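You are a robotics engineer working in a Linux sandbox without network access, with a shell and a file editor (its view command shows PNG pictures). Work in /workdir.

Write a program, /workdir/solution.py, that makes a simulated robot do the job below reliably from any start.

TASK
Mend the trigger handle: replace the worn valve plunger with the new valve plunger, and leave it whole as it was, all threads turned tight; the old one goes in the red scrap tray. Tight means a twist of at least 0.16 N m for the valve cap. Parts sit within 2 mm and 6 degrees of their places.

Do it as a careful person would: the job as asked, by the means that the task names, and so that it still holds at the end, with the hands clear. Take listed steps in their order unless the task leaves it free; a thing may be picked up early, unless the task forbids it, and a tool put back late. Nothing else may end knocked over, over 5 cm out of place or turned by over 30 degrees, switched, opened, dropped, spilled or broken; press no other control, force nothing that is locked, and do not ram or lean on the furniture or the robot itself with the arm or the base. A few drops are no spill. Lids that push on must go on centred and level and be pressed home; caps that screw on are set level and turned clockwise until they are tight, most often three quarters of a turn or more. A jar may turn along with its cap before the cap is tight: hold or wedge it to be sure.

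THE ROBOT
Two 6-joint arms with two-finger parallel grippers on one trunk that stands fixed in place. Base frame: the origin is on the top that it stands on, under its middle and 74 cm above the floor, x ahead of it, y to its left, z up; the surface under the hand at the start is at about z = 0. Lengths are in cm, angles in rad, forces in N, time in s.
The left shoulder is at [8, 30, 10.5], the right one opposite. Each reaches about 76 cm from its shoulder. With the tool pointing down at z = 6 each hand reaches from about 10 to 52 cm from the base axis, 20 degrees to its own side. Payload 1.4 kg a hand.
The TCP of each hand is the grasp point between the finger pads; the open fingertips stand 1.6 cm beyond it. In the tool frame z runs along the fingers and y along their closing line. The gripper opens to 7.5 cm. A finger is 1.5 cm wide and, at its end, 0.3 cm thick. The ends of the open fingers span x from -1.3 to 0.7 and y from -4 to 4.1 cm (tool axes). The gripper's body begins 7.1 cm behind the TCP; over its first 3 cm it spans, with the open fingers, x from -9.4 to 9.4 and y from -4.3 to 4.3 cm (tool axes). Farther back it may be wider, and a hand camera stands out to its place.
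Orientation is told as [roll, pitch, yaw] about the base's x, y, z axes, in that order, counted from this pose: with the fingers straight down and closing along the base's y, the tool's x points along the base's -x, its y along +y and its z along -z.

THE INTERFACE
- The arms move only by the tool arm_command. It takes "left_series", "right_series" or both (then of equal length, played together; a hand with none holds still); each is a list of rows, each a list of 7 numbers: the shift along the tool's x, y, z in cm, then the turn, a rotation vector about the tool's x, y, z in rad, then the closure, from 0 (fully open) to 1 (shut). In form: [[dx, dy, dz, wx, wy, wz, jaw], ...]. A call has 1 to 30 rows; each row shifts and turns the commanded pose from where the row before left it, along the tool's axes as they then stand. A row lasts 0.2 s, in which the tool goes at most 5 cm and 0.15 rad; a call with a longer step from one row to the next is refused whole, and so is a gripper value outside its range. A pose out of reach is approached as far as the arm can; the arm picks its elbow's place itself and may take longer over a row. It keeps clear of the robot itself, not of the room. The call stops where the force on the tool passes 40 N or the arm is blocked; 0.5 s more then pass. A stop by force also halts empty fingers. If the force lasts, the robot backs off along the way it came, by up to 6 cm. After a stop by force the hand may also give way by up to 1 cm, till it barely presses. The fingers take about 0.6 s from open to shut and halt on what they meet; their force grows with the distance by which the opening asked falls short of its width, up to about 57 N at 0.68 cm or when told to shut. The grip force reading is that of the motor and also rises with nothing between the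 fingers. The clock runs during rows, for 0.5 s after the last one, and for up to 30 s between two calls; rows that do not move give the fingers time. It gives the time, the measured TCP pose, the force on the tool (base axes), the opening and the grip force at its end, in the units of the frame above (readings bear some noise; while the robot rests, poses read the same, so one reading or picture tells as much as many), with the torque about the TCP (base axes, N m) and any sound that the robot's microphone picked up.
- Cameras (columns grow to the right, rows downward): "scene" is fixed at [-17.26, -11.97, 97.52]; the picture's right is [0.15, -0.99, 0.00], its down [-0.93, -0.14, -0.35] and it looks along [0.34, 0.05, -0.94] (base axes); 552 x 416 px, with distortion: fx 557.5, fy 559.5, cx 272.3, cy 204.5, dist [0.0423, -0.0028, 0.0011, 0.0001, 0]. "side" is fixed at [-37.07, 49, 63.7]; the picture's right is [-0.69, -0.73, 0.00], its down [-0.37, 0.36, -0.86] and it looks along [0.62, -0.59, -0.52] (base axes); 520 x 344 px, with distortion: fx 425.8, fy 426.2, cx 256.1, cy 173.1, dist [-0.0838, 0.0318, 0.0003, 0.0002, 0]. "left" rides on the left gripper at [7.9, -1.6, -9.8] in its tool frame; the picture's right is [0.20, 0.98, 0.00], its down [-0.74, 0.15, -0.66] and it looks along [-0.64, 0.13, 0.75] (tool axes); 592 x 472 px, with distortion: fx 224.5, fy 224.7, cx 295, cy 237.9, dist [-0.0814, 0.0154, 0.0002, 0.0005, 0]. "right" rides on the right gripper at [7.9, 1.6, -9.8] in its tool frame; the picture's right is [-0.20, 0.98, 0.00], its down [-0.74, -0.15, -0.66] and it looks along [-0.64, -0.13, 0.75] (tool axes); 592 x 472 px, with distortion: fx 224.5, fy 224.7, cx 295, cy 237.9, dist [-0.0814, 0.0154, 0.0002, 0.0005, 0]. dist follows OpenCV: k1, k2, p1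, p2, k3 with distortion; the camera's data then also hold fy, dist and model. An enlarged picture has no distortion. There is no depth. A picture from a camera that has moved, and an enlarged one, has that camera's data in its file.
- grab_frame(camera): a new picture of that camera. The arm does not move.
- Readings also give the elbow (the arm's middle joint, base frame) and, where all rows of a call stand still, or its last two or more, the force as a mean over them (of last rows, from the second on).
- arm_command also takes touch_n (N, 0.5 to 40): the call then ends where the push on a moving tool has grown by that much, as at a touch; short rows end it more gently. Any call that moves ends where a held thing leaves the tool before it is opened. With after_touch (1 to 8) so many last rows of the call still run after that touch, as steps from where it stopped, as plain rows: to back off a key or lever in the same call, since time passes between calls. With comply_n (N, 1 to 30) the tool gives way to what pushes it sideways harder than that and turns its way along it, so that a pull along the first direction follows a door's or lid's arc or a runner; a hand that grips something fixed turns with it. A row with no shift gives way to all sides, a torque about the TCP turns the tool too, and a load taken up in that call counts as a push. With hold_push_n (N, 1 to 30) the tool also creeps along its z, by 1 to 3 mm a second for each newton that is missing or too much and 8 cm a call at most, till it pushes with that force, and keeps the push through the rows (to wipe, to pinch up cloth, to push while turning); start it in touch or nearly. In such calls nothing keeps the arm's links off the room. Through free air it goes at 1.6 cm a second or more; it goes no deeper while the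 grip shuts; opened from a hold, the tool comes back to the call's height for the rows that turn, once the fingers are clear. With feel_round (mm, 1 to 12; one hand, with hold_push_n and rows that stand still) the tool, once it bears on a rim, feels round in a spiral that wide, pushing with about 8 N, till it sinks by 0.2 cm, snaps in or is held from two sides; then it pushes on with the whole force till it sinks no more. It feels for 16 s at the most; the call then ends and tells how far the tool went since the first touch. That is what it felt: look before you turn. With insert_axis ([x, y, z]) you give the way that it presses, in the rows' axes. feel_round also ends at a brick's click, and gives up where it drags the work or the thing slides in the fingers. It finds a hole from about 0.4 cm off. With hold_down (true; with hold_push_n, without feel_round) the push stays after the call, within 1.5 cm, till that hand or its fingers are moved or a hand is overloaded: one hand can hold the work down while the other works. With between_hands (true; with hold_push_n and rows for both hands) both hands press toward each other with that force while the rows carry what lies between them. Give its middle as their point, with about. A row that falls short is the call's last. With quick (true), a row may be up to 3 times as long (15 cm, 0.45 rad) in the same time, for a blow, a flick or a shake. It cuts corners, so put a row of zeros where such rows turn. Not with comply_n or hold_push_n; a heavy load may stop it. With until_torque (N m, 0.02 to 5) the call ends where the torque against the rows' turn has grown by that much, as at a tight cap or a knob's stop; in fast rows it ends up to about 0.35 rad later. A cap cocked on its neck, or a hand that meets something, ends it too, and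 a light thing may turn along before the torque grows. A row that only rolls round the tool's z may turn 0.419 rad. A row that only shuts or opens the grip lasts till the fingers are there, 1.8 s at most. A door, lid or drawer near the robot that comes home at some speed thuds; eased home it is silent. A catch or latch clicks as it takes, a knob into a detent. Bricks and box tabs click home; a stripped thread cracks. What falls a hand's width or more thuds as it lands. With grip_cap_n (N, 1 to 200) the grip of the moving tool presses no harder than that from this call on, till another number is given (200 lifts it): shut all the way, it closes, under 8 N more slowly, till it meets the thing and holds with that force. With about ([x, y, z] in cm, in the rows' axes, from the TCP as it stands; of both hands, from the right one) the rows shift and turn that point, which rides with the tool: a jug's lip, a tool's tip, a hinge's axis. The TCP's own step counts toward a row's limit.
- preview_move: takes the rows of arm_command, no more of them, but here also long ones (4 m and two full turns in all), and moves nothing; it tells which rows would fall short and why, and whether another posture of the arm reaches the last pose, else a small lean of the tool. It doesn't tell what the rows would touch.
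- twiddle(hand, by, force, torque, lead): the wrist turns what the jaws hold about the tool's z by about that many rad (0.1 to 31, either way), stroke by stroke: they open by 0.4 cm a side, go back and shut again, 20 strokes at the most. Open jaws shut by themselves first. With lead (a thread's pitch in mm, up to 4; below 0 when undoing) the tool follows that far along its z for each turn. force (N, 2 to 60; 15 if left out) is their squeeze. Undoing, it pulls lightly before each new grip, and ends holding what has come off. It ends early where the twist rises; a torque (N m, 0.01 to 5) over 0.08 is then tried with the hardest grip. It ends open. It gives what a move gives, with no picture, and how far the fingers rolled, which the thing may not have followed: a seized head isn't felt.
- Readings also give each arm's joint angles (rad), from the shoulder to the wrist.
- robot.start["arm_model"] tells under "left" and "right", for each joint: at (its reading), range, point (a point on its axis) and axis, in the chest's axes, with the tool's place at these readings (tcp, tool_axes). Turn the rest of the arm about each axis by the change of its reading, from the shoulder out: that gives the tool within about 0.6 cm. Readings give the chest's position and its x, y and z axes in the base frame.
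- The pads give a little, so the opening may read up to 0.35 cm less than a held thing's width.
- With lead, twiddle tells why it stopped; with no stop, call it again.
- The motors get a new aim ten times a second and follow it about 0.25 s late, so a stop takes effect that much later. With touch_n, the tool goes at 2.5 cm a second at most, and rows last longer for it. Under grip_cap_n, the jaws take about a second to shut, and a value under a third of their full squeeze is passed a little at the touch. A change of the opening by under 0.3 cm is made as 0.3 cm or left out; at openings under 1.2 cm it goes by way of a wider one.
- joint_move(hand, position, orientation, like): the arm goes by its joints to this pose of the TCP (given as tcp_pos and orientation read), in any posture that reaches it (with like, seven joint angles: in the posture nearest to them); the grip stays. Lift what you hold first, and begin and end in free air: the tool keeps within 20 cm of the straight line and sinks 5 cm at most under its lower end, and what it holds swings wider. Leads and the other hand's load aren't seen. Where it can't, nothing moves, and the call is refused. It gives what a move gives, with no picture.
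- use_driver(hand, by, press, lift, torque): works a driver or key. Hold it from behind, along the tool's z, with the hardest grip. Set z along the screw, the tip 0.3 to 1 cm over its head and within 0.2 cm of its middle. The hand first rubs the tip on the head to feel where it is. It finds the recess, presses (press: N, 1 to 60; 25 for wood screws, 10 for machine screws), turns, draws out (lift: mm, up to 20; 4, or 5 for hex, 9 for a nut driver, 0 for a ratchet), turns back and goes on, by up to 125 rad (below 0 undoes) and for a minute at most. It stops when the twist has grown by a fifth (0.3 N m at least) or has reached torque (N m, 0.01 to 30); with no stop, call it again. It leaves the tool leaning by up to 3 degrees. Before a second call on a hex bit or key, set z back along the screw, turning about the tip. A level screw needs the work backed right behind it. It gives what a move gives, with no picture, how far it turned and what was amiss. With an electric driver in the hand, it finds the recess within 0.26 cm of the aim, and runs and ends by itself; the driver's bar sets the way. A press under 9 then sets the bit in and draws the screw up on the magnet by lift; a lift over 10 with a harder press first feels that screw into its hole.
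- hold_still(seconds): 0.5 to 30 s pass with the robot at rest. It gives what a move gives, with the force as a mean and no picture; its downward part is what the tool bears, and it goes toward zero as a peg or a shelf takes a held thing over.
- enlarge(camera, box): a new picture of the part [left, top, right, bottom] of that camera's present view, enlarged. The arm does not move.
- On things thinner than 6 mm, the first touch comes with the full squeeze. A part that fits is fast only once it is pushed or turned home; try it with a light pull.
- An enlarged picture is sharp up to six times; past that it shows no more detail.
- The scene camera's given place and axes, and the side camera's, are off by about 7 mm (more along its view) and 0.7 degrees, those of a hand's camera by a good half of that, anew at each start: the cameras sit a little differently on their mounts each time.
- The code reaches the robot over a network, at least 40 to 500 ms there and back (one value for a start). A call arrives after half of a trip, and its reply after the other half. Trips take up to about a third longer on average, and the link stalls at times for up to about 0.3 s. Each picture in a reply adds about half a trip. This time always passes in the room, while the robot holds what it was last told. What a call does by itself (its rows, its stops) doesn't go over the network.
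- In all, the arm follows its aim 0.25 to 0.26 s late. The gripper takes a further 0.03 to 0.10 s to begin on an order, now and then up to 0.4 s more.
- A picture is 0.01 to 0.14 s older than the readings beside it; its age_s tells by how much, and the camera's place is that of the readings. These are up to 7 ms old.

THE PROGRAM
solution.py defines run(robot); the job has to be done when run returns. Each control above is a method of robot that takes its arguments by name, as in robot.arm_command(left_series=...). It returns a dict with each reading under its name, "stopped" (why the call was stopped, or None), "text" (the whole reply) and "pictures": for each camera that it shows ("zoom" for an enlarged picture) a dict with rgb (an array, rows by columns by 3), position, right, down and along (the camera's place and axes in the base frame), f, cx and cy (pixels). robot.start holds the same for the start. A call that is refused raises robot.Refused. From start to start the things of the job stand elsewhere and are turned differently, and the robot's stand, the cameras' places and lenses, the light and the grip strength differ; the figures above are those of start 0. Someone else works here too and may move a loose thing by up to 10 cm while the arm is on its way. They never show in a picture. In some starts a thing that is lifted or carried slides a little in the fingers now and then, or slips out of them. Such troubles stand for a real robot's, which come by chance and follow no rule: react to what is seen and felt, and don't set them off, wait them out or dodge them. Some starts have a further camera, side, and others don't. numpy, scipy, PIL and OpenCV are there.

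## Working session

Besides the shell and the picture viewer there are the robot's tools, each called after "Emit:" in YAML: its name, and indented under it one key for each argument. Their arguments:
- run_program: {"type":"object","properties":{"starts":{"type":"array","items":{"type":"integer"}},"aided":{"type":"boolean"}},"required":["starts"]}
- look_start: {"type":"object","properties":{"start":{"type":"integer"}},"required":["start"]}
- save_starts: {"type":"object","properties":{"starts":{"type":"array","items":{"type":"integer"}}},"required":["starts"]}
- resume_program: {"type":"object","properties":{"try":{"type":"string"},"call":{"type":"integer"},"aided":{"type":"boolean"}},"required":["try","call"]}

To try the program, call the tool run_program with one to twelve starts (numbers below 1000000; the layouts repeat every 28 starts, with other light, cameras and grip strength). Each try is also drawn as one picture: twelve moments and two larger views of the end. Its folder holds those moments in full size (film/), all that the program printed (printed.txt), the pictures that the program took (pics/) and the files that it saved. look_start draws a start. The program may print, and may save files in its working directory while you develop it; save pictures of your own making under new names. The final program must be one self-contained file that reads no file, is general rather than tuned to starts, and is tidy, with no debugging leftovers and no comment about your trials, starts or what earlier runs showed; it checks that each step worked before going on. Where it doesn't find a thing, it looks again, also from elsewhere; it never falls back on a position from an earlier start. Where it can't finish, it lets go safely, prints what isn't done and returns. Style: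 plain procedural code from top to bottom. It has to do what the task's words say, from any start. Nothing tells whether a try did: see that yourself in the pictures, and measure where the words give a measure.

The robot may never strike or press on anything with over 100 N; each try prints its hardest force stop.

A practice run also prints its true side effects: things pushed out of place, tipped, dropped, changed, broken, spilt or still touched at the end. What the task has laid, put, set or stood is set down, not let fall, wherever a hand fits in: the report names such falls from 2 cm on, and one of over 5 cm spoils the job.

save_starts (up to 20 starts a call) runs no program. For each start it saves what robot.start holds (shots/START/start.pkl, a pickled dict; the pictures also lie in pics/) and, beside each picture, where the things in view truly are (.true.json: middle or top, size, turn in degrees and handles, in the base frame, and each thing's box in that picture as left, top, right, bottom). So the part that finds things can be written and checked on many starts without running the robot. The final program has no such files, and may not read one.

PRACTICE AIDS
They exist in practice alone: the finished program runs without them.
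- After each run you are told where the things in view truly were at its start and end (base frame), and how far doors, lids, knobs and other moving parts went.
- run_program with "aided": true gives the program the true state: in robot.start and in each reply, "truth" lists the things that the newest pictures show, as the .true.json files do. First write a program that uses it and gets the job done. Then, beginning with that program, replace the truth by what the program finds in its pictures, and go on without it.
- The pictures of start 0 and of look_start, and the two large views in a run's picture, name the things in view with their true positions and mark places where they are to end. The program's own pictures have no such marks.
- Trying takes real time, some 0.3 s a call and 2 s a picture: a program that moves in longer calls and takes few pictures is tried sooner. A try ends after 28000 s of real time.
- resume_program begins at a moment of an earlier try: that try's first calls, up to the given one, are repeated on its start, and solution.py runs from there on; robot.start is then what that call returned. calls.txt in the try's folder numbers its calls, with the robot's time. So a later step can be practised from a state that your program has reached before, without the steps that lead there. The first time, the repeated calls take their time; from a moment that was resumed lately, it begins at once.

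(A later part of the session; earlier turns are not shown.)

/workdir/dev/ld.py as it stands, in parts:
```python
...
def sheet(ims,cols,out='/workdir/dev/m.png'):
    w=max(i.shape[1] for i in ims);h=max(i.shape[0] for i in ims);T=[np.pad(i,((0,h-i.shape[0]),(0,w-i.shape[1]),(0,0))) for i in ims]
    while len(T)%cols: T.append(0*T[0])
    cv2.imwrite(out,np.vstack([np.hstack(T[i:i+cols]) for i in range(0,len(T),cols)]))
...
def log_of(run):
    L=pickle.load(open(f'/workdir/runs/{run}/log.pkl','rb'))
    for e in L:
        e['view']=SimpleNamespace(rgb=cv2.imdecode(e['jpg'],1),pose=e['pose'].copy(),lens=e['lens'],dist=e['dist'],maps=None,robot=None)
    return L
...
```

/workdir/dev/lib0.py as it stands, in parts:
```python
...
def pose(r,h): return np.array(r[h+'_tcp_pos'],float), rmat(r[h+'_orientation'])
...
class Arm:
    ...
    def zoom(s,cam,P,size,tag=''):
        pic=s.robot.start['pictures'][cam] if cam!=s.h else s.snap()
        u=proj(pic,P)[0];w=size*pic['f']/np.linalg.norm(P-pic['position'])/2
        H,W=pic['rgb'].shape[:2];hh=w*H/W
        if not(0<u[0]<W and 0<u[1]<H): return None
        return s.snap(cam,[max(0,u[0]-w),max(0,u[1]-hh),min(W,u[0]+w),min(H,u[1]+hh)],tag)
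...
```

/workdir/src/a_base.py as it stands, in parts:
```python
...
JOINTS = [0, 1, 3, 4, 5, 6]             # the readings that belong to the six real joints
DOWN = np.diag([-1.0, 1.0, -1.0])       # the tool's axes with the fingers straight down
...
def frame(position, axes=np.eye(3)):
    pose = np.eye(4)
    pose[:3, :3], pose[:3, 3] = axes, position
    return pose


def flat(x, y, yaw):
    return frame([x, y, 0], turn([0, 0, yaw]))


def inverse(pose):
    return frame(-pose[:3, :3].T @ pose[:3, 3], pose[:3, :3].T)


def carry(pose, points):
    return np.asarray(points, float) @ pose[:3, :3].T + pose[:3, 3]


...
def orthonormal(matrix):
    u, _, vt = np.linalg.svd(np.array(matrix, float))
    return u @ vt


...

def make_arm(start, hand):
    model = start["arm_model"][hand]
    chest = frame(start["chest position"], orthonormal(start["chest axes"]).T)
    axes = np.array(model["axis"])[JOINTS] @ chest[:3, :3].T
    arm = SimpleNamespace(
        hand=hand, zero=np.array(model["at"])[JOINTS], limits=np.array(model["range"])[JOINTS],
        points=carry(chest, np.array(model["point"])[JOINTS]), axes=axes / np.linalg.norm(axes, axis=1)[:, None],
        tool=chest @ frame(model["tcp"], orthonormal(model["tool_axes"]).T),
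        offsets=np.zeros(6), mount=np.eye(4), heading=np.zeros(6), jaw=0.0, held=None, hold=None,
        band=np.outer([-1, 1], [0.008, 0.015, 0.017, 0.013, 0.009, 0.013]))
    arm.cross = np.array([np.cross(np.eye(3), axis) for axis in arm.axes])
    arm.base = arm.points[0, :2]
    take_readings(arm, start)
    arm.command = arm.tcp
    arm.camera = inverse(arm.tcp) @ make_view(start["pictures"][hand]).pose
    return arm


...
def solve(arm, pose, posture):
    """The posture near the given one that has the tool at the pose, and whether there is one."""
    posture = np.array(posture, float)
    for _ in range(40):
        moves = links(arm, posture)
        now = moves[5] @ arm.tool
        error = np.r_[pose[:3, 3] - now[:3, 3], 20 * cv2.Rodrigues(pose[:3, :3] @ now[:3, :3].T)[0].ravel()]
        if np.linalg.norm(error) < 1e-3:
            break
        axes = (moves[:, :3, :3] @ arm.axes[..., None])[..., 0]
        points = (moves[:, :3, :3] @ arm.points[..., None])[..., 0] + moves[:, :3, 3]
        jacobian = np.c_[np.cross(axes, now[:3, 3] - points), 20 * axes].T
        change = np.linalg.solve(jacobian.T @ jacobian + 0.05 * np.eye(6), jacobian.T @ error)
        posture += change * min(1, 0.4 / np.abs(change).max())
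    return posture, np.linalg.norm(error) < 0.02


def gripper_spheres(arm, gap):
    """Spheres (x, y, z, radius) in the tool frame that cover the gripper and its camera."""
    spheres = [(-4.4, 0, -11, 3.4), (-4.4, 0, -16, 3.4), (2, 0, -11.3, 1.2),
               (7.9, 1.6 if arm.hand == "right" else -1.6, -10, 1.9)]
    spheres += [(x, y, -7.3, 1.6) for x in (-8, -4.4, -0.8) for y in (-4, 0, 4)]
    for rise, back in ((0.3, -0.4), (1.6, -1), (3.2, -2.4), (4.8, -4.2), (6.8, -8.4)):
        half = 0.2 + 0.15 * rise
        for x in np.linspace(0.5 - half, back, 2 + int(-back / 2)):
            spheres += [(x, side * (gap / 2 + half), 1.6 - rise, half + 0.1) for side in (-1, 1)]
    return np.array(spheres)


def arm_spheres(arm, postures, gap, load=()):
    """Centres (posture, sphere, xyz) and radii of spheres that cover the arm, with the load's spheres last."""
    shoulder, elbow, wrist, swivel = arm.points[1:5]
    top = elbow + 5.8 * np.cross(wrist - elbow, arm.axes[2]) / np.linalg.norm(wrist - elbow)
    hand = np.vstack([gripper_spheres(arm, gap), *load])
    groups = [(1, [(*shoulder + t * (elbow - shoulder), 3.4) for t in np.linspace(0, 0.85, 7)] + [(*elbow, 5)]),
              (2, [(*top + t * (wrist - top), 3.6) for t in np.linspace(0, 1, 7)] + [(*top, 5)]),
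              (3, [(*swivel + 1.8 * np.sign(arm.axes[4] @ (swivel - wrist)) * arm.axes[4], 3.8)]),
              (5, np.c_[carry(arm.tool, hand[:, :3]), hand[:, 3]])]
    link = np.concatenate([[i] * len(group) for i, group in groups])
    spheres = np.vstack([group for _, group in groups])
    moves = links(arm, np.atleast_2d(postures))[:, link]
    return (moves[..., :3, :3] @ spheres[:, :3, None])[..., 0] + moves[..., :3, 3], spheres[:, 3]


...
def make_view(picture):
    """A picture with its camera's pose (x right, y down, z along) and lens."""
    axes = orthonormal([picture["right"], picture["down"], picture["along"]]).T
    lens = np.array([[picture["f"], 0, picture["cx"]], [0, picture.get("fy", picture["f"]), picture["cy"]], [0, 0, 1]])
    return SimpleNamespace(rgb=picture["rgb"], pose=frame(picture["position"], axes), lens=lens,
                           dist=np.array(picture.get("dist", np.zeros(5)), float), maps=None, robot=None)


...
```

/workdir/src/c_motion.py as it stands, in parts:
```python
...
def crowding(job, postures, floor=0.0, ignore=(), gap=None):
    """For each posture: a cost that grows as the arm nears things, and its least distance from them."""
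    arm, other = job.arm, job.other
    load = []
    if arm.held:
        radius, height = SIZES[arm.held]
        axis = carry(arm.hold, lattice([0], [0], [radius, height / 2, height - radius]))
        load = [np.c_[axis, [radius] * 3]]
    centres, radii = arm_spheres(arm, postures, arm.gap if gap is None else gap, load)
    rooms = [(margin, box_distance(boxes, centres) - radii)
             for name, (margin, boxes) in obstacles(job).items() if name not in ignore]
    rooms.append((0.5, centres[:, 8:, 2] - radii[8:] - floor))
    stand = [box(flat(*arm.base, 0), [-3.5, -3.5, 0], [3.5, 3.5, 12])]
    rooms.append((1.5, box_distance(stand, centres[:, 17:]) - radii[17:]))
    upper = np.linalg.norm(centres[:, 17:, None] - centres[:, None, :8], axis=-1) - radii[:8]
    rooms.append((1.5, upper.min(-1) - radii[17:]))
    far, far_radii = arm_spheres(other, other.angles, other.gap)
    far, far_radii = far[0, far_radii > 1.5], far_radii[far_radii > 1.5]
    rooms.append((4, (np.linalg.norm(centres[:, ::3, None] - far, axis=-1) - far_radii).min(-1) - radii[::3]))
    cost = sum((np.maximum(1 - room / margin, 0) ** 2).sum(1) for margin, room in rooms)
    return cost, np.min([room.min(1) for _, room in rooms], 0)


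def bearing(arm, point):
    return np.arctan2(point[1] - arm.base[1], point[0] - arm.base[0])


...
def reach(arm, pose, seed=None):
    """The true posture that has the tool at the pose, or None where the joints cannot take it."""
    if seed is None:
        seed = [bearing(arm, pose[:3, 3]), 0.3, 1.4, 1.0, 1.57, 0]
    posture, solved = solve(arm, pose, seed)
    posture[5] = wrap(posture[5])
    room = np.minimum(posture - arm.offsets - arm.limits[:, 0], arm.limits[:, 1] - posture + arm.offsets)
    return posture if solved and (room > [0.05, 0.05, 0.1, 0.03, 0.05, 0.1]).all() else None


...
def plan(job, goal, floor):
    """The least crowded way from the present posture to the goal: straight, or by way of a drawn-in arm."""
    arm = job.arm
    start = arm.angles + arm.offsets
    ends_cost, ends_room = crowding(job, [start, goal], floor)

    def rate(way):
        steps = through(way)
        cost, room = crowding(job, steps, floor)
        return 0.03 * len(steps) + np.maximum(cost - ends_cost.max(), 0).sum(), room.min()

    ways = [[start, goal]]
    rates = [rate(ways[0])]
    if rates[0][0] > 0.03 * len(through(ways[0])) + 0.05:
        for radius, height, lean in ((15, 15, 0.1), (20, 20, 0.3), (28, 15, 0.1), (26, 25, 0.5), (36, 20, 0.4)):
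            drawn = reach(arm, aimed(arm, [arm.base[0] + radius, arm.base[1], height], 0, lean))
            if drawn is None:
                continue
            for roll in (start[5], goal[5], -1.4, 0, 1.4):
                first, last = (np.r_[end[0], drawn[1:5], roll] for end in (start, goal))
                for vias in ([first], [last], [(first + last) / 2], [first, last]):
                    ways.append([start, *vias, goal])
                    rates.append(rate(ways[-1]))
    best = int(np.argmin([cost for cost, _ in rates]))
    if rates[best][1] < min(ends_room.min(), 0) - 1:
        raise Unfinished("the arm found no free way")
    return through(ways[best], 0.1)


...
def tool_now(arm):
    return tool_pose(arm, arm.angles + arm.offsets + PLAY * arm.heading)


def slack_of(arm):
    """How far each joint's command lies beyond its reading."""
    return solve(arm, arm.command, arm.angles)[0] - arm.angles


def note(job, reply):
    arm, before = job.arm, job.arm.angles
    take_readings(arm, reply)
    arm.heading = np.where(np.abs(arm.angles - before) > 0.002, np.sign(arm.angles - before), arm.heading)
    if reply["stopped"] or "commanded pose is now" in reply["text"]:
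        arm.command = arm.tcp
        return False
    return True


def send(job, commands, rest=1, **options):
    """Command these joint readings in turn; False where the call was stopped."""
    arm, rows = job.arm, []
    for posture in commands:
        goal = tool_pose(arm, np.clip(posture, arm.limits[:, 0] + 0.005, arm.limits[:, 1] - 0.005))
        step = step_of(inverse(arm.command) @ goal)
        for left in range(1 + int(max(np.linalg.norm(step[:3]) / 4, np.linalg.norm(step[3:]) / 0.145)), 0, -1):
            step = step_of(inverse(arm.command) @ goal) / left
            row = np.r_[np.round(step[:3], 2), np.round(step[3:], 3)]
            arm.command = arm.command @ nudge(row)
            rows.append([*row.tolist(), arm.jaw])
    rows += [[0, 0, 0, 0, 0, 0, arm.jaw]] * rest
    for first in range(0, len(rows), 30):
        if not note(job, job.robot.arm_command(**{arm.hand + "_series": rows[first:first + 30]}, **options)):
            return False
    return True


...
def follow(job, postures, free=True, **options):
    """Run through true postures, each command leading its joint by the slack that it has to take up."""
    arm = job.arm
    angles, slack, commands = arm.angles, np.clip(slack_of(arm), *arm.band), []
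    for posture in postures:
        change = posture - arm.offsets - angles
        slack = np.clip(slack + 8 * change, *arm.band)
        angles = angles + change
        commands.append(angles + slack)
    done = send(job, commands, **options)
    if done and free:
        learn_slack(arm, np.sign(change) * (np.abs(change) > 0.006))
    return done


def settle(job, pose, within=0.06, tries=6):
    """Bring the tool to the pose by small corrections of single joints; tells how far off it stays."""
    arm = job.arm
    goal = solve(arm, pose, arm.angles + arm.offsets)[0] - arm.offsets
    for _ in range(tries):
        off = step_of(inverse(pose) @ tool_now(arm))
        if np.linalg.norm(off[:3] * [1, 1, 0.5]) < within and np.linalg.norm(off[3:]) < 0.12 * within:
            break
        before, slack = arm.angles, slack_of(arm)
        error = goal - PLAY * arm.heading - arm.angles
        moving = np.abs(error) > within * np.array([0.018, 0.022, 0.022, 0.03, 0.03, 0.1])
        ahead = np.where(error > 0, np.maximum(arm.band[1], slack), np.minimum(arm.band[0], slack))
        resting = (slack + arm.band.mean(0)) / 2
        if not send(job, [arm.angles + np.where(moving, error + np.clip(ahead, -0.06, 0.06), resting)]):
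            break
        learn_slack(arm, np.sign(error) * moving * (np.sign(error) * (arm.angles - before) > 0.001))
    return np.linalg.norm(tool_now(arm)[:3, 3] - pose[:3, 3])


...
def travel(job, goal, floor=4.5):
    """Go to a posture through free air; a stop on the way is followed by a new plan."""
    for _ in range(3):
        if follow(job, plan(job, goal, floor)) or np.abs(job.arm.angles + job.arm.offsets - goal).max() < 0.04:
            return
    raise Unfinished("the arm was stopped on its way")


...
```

View /workdir/runs/012_start26/film.png

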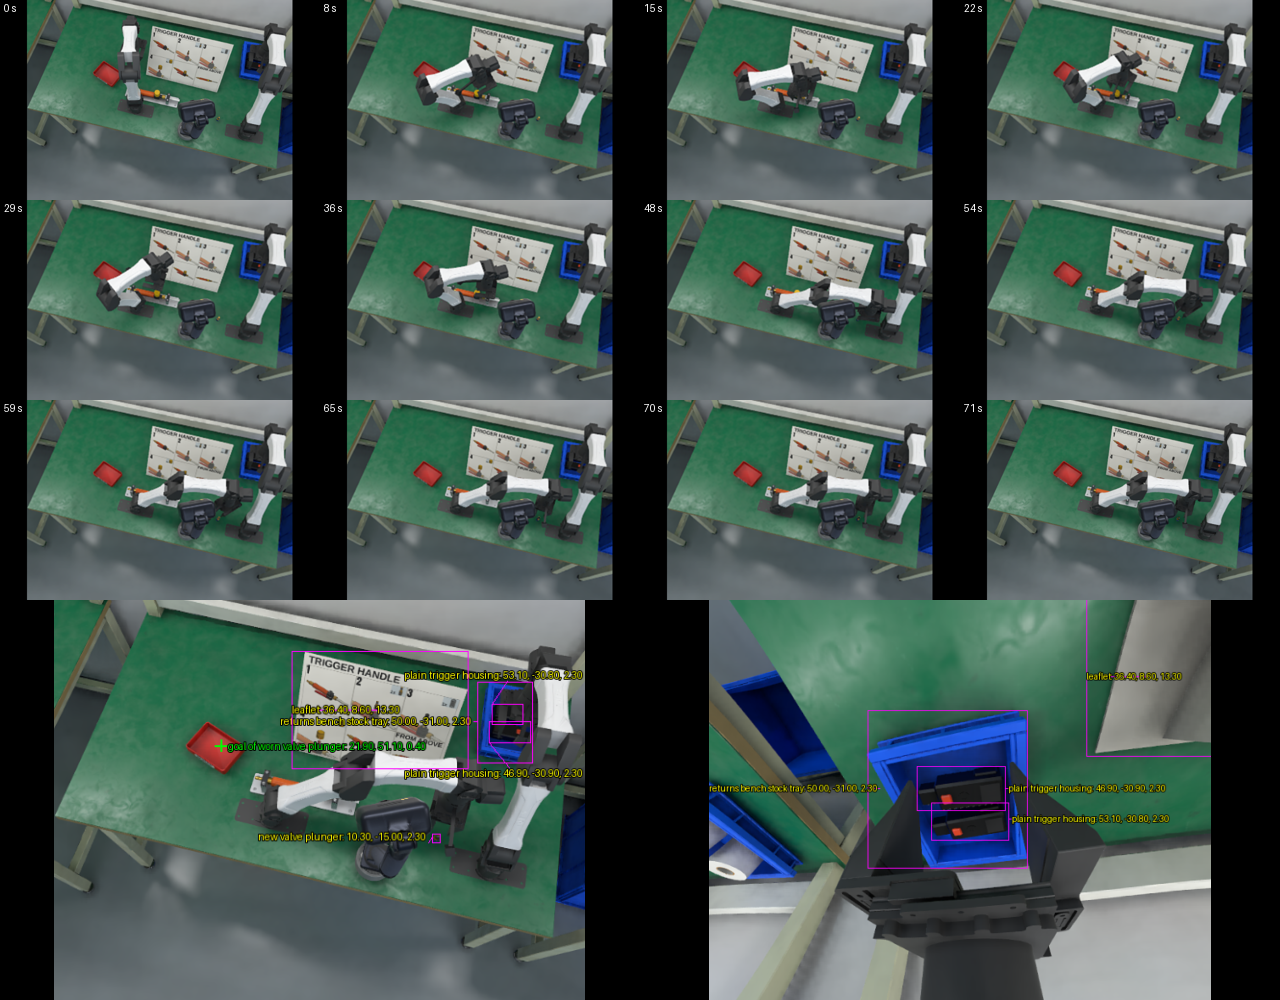

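```bash
cd /workdir && cp -r src dev/src_ctx3 && python - <<'E'
import re
s=open('src/a_base.py').read()
a=s.index("def make_arm(");b=s.index("def gripper_spheres(")
s=s[:a]+'''def make_chain(zero, points, axes, tool):
    """An arm's joint axes and tool as they stand at the posture called zero."""
    return SimpleNamespace(zero=zero, points=points, axes=axes, tool=tool,
                           cross=np.array([np.cross(np.eye(3), axis) for axis in axes]))


def make_arm(start, hand):
    """An arm has two chains: one that gives its readings, and one, to be calibrated, that gives its true place."""
    model = start["arm_model"][hand]
    chest = frame(start["chest position"], orthonormal(start["chest axes"]).T)
    axes = np.array(model["axis"])[JOINTS] @ chest[:3, :3].T
    chain = make_chain(np.array(model["at"])[JOINTS], carry(chest, np.array(model["point"])[JOINTS]),
                       axes / np.linalg.norm(axes, axis=1)[:, None],
                       chest @ frame(model["tcp"], orthonormal(model["tool_axes"]).T))
    arm = SimpleNamespace(hand=hand, read=chain, true=chain, limits=np.array(model["range"])[JOINTS],
                          heading=np.zeros(6), jaw=0.0, held=None, hold=None,
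                          band=np.outer([-1, 1], [0.008, 0.015, 0.017, 0.013, 0.009, 0.013]))
    take_readings(arm, start)
    arm.command = arm.tcp
    arm.camera = inverse(arm.tcp) @ make_view(start["pictures"][hand]).pose
    return arm


def take_readings(arm, reply):
    axes = Rotation.from_euler("xyz", reply[arm.hand + "_orientation"]).as_matrix() @ DOWN
    arm.tcp = frame(reply[arm.hand + "_tcp_pos"], axes)
    arm.angles = solve(arm.read, arm.tcp, np.array(reply[arm.hand + "_joint angles"])[JOINTS])[0]
    arm.gap = reply[arm.hand + "_finger_gap"]
    arm.force = np.array(reply[arm.hand + "_wrist_force"])
    arm.torque = np.array(reply[arm.hand + "_torque"])


def links(chain, postures):
    """How far each of the six links has moved from where the chain has it, for one posture or many."""
    angle = (np.asarray(postures) - chain.zero)[..., None, None]
    moves = np.zeros(angle.shape[:-2] + (4, 4))
    moves[..., :3, :3] = np.eye(3) + np.sin(angle) * chain.cross + (1 - np.cos(angle)) * (chain.cross @ chain.cross)
    moves[..., :3, 3] = chain.points - (moves[..., :3, :3] @ chain.points[..., None])[..., 0]
    moves[..., 3, 3] = 1
    for i in range(1, 6):
        moves[..., i, :, :] = moves[..., i - 1, :, :] @ moves[..., i, :, :]
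    return moves


def tool_pose(chain, posture):
    return links(chain, posture)[..., 5, :, :] @ chain.tool


def solve(chain, pose, posture):
    """The posture near the given one that has the tool at the pose, and whether there is one."""
    posture = np.array(posture, float)
    for _ in range(40):
        moves = links(chain, posture)
        now = moves[5] @ chain.tool
        error = np.r_[pose[:3, 3] - now[:3, 3], 20 * cv2.Rodrigues(pose[:3, :3] @ now[:3, :3].T)[0].ravel()]
        if np.linalg.norm(error) < 1e-3:
            break
        axes = (moves[:, :3, :3] @ chain.axes[..., None])[..., 0]
        points = (moves[:, :3, :3] @ chain.points[..., None])[..., 0] + moves[:, :3, 3]
        jacobian = np.c_[np.cross(axes, now[:3, 3] - points), 20 * axes].T
        change = np.linalg.solve(jacobian.T @ jacobian + 0.05 * np.eye(6), jacobian.T @ error)
        posture += change * min(1, 0.4 / np.abs(change).max())
    return posture, np.linalg.norm(error) < 0.02


'''+s[b:]
s=s.replace("shoulder, elbow, wrist, swivel = arm.points[1:5]","chain = arm.true\n    shoulder, elbow, wrist, swivel = chain.points[1:5]").replace("arm.axes[","chain.axes[").replace("carry(arm.tool, hand","carry(chain.tool, hand").replace("links(arm, np.atleast","links(chain, np.atleast").replace("arm.angles + arm.offsets","arm.angles")
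open('src/a_base.py','w').write(s)
s=open('src/c_motion.py').read()
s=s.replace("arm.angles + arm.offsets","arm.angles").replace("job.arm.angles + job.arm.offsets","job.arm.angles").replace("posture - arm.offsets - arm.limits[:, 0], arm.limits[:, 1] - posture + arm.offsets","posture - arm.limits[:, 0], arm.limits[:, 1] - posture").replace("posture - arm.offsets - angles","posture - angles").replace("[0] - arm.offsets","[0]")
s=s.replace("solve(arm, arm.command","solve(arm.read, arm.command").replace("tool_pose(arm, np.clip","tool_pose(arm.read, np.clip").replace("solve(arm, ","solve(arm.true, ").replace("tool_pose(arm, ","tool_pose(arm.true, ")
s=s.replace("flat(*arm.base, 0)","flat(*arm.true.points[0, :2], 0)").replace("return np.arctan2(point[1] - arm.base[1], point[0] - arm.base[0])","x, y = point[:2] - arm.true.points[0, :2]\n    return np.arctan2(y, x)").replace("[arm.base[0] + radius, arm.base[1], height]","arm.true.points[0] * [1, 1, 0] + [radius, 0, height]").replace("The true posture that","The posture that").replace("Run through true postures","Run through postures")
open('src/c_motion.py','w').write(s)
E
grep -n "offsets\|mount\|arm.base" src/*.py; python - <<'E'
import pickle
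g,_=pickle.load(open('/workdir/dev/fing2.pkl','rb'))
for f in 'fn': print([[round(float(g[f+k+c]),2) for c in 'xyz'] for k in 'TDEKB'])
E
```

```text
src/d_edges.py:91:    offsets = np.arange(-width - 1.5, width + 1.6, 0.5) * grain
src/d_edges.py:92:    across = pixels[:, None] + normals[:, None] * offsets[:, None]
src/d_edges.py:95:    drop, offsets = profile[:, :-4] - profile[:, 4:], offsets[2:-2]
src/d_edges.py:97:    peak = 1 + (peaks * drop[:, 1:-1] * np.exp(-0.5 * (offsets[1:-1] / grain / width) ** 2)).argmax(1)
src/d_edges.py:100:    return offsets[peak] + np.clip(fraction, -grain, grain), peaks.any(1)
src/e_calib.py:5:    """Joint offsets, camera mount and the handle's place that explain the sightings of the handle best."""
src/e_calib.py:13:        offsets, mount, handle = unpack(x)
src/e_calib.py:14:        cameras = tool_pose(arm, angles + offsets) @ mount @ arm.camera
src/e_calib.py:50:    view.pose = (tool_now(arm) if tool is None else tool) @ arm.mount @ arm.camera
src/e_calib.py:98:            arm.offsets, arm.mount, job.places["handle"], misses = solve_calibration(arm, sightings, expected)
[[0.8, 3.79, 1.6], [1.0, 4.16, -1.68], [1.08, 5.03, -4.0], [-0.9, 3.75, 1.2], [-5.06, 3.75, -4.5]]
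[[0.78, 3.88, 1.6], [0.95, 4.36, -1.63], [1.09, 5.23, -4.0], [-1.07, 3.75, 1.2], [-4.05, 3.75, -4.5]]
```

```bash
cd /workdir && cat > dev/t25.py <<'E'
exec(open('/workdir/dev/ld.py').read())
ims=[]
for s in(0,18,22,12):
    L=[e for e in log_of(f'012_start{s}') if e['tag']=='stand' and e['box']]
    for e in L[-2:]:
        im=e['view'].rgb[:,:,::-1];h,w=im.shape[:2];ims.append(cv2.resize(im[h//2-150:h//2+150,w//2-130:w//2+130],None,fx=1.7,fy=1.7,interpolation=cv2.INTER_CUBIC))
sheet(ims,4)
E
python dev/t25.py; ls runs/009_start13/pics | grep -c zoom.png; ls runs/010_start13/pics | grep -c zoom.png; ls runs/008_start13/pics | grep -c zoom.png; ls runs/011_start13/pics | grep -c zoom.png
```

```text
10
0
11
1
```

View /workdir/dev/m.png

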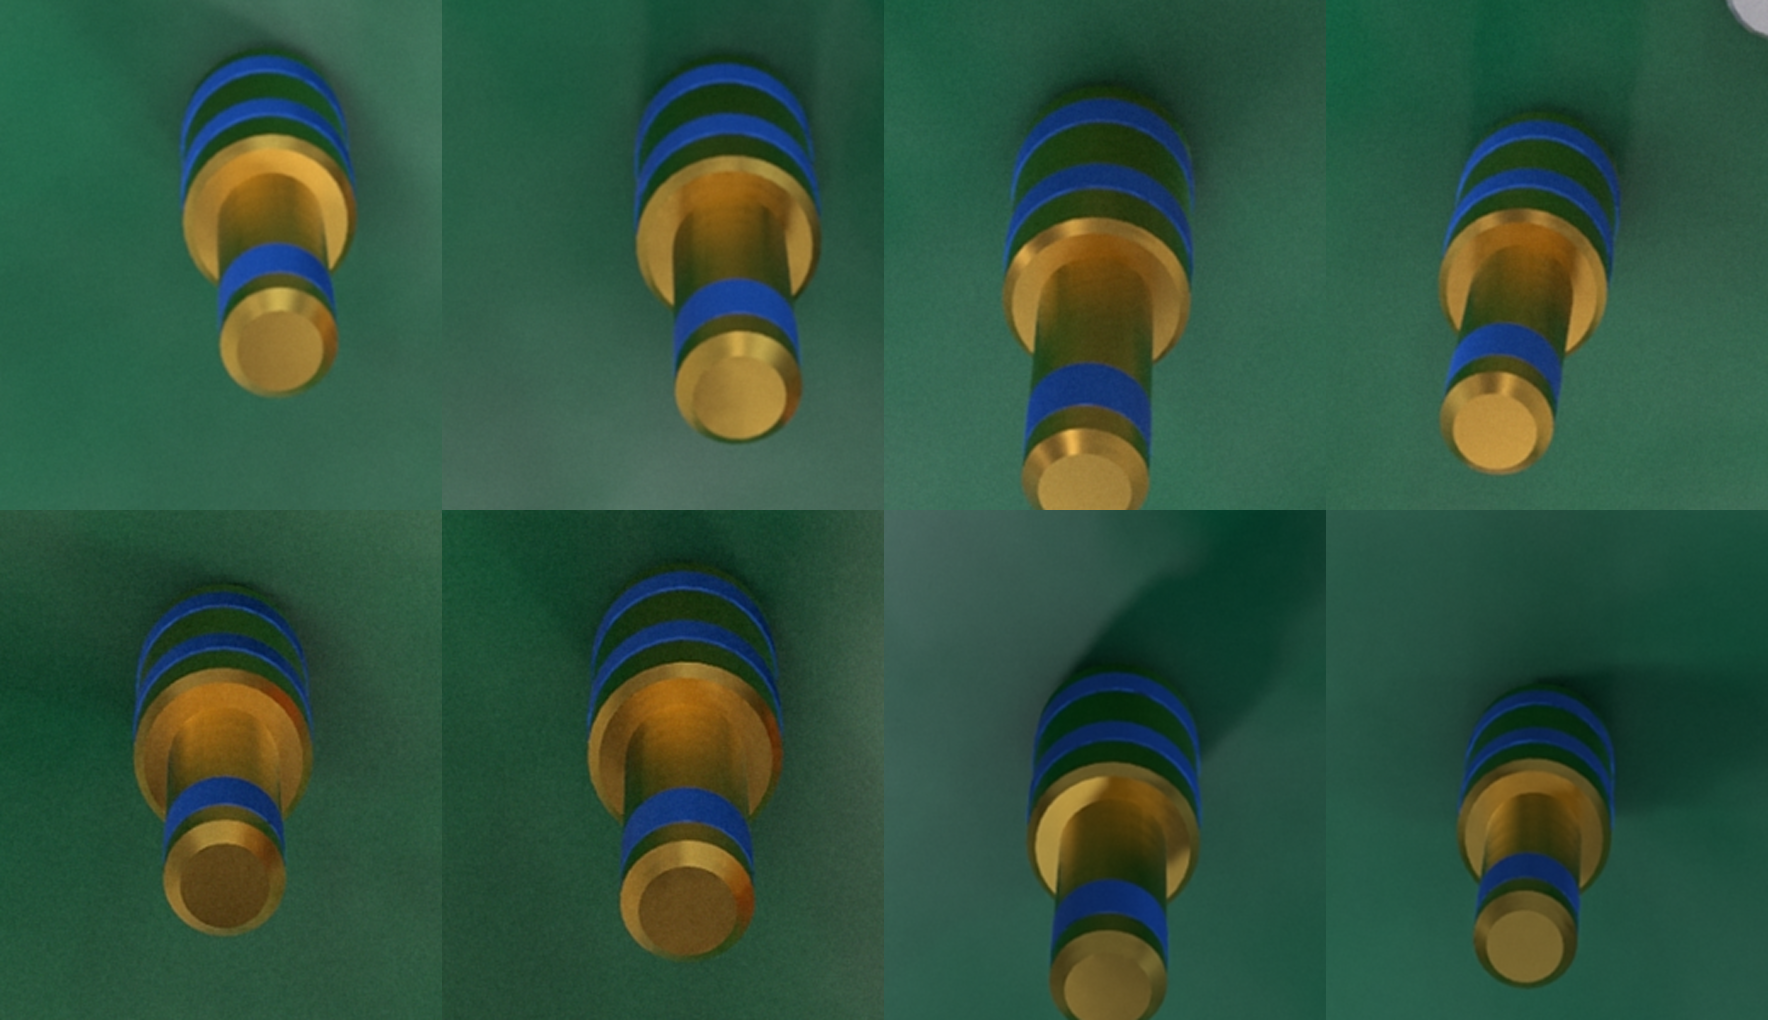

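```bash
cd /workdir && python - <<'E'
exec(open('/workdir/dev/ld.py').read())
F=sorted(glob.glob('runs/008_start13/pics/*zoom.png'))+sorted(glob.glob('runs/009_start13/pics/*zoom.png'))
sheet([cv2.putText(cv2.resize(cv2.imread(f),(355,285)),f[5:8]+f[-13:-9],(3,15),0,.5,(255,255,255),1) for f in F],5)
E
```

```text
(no output)
```

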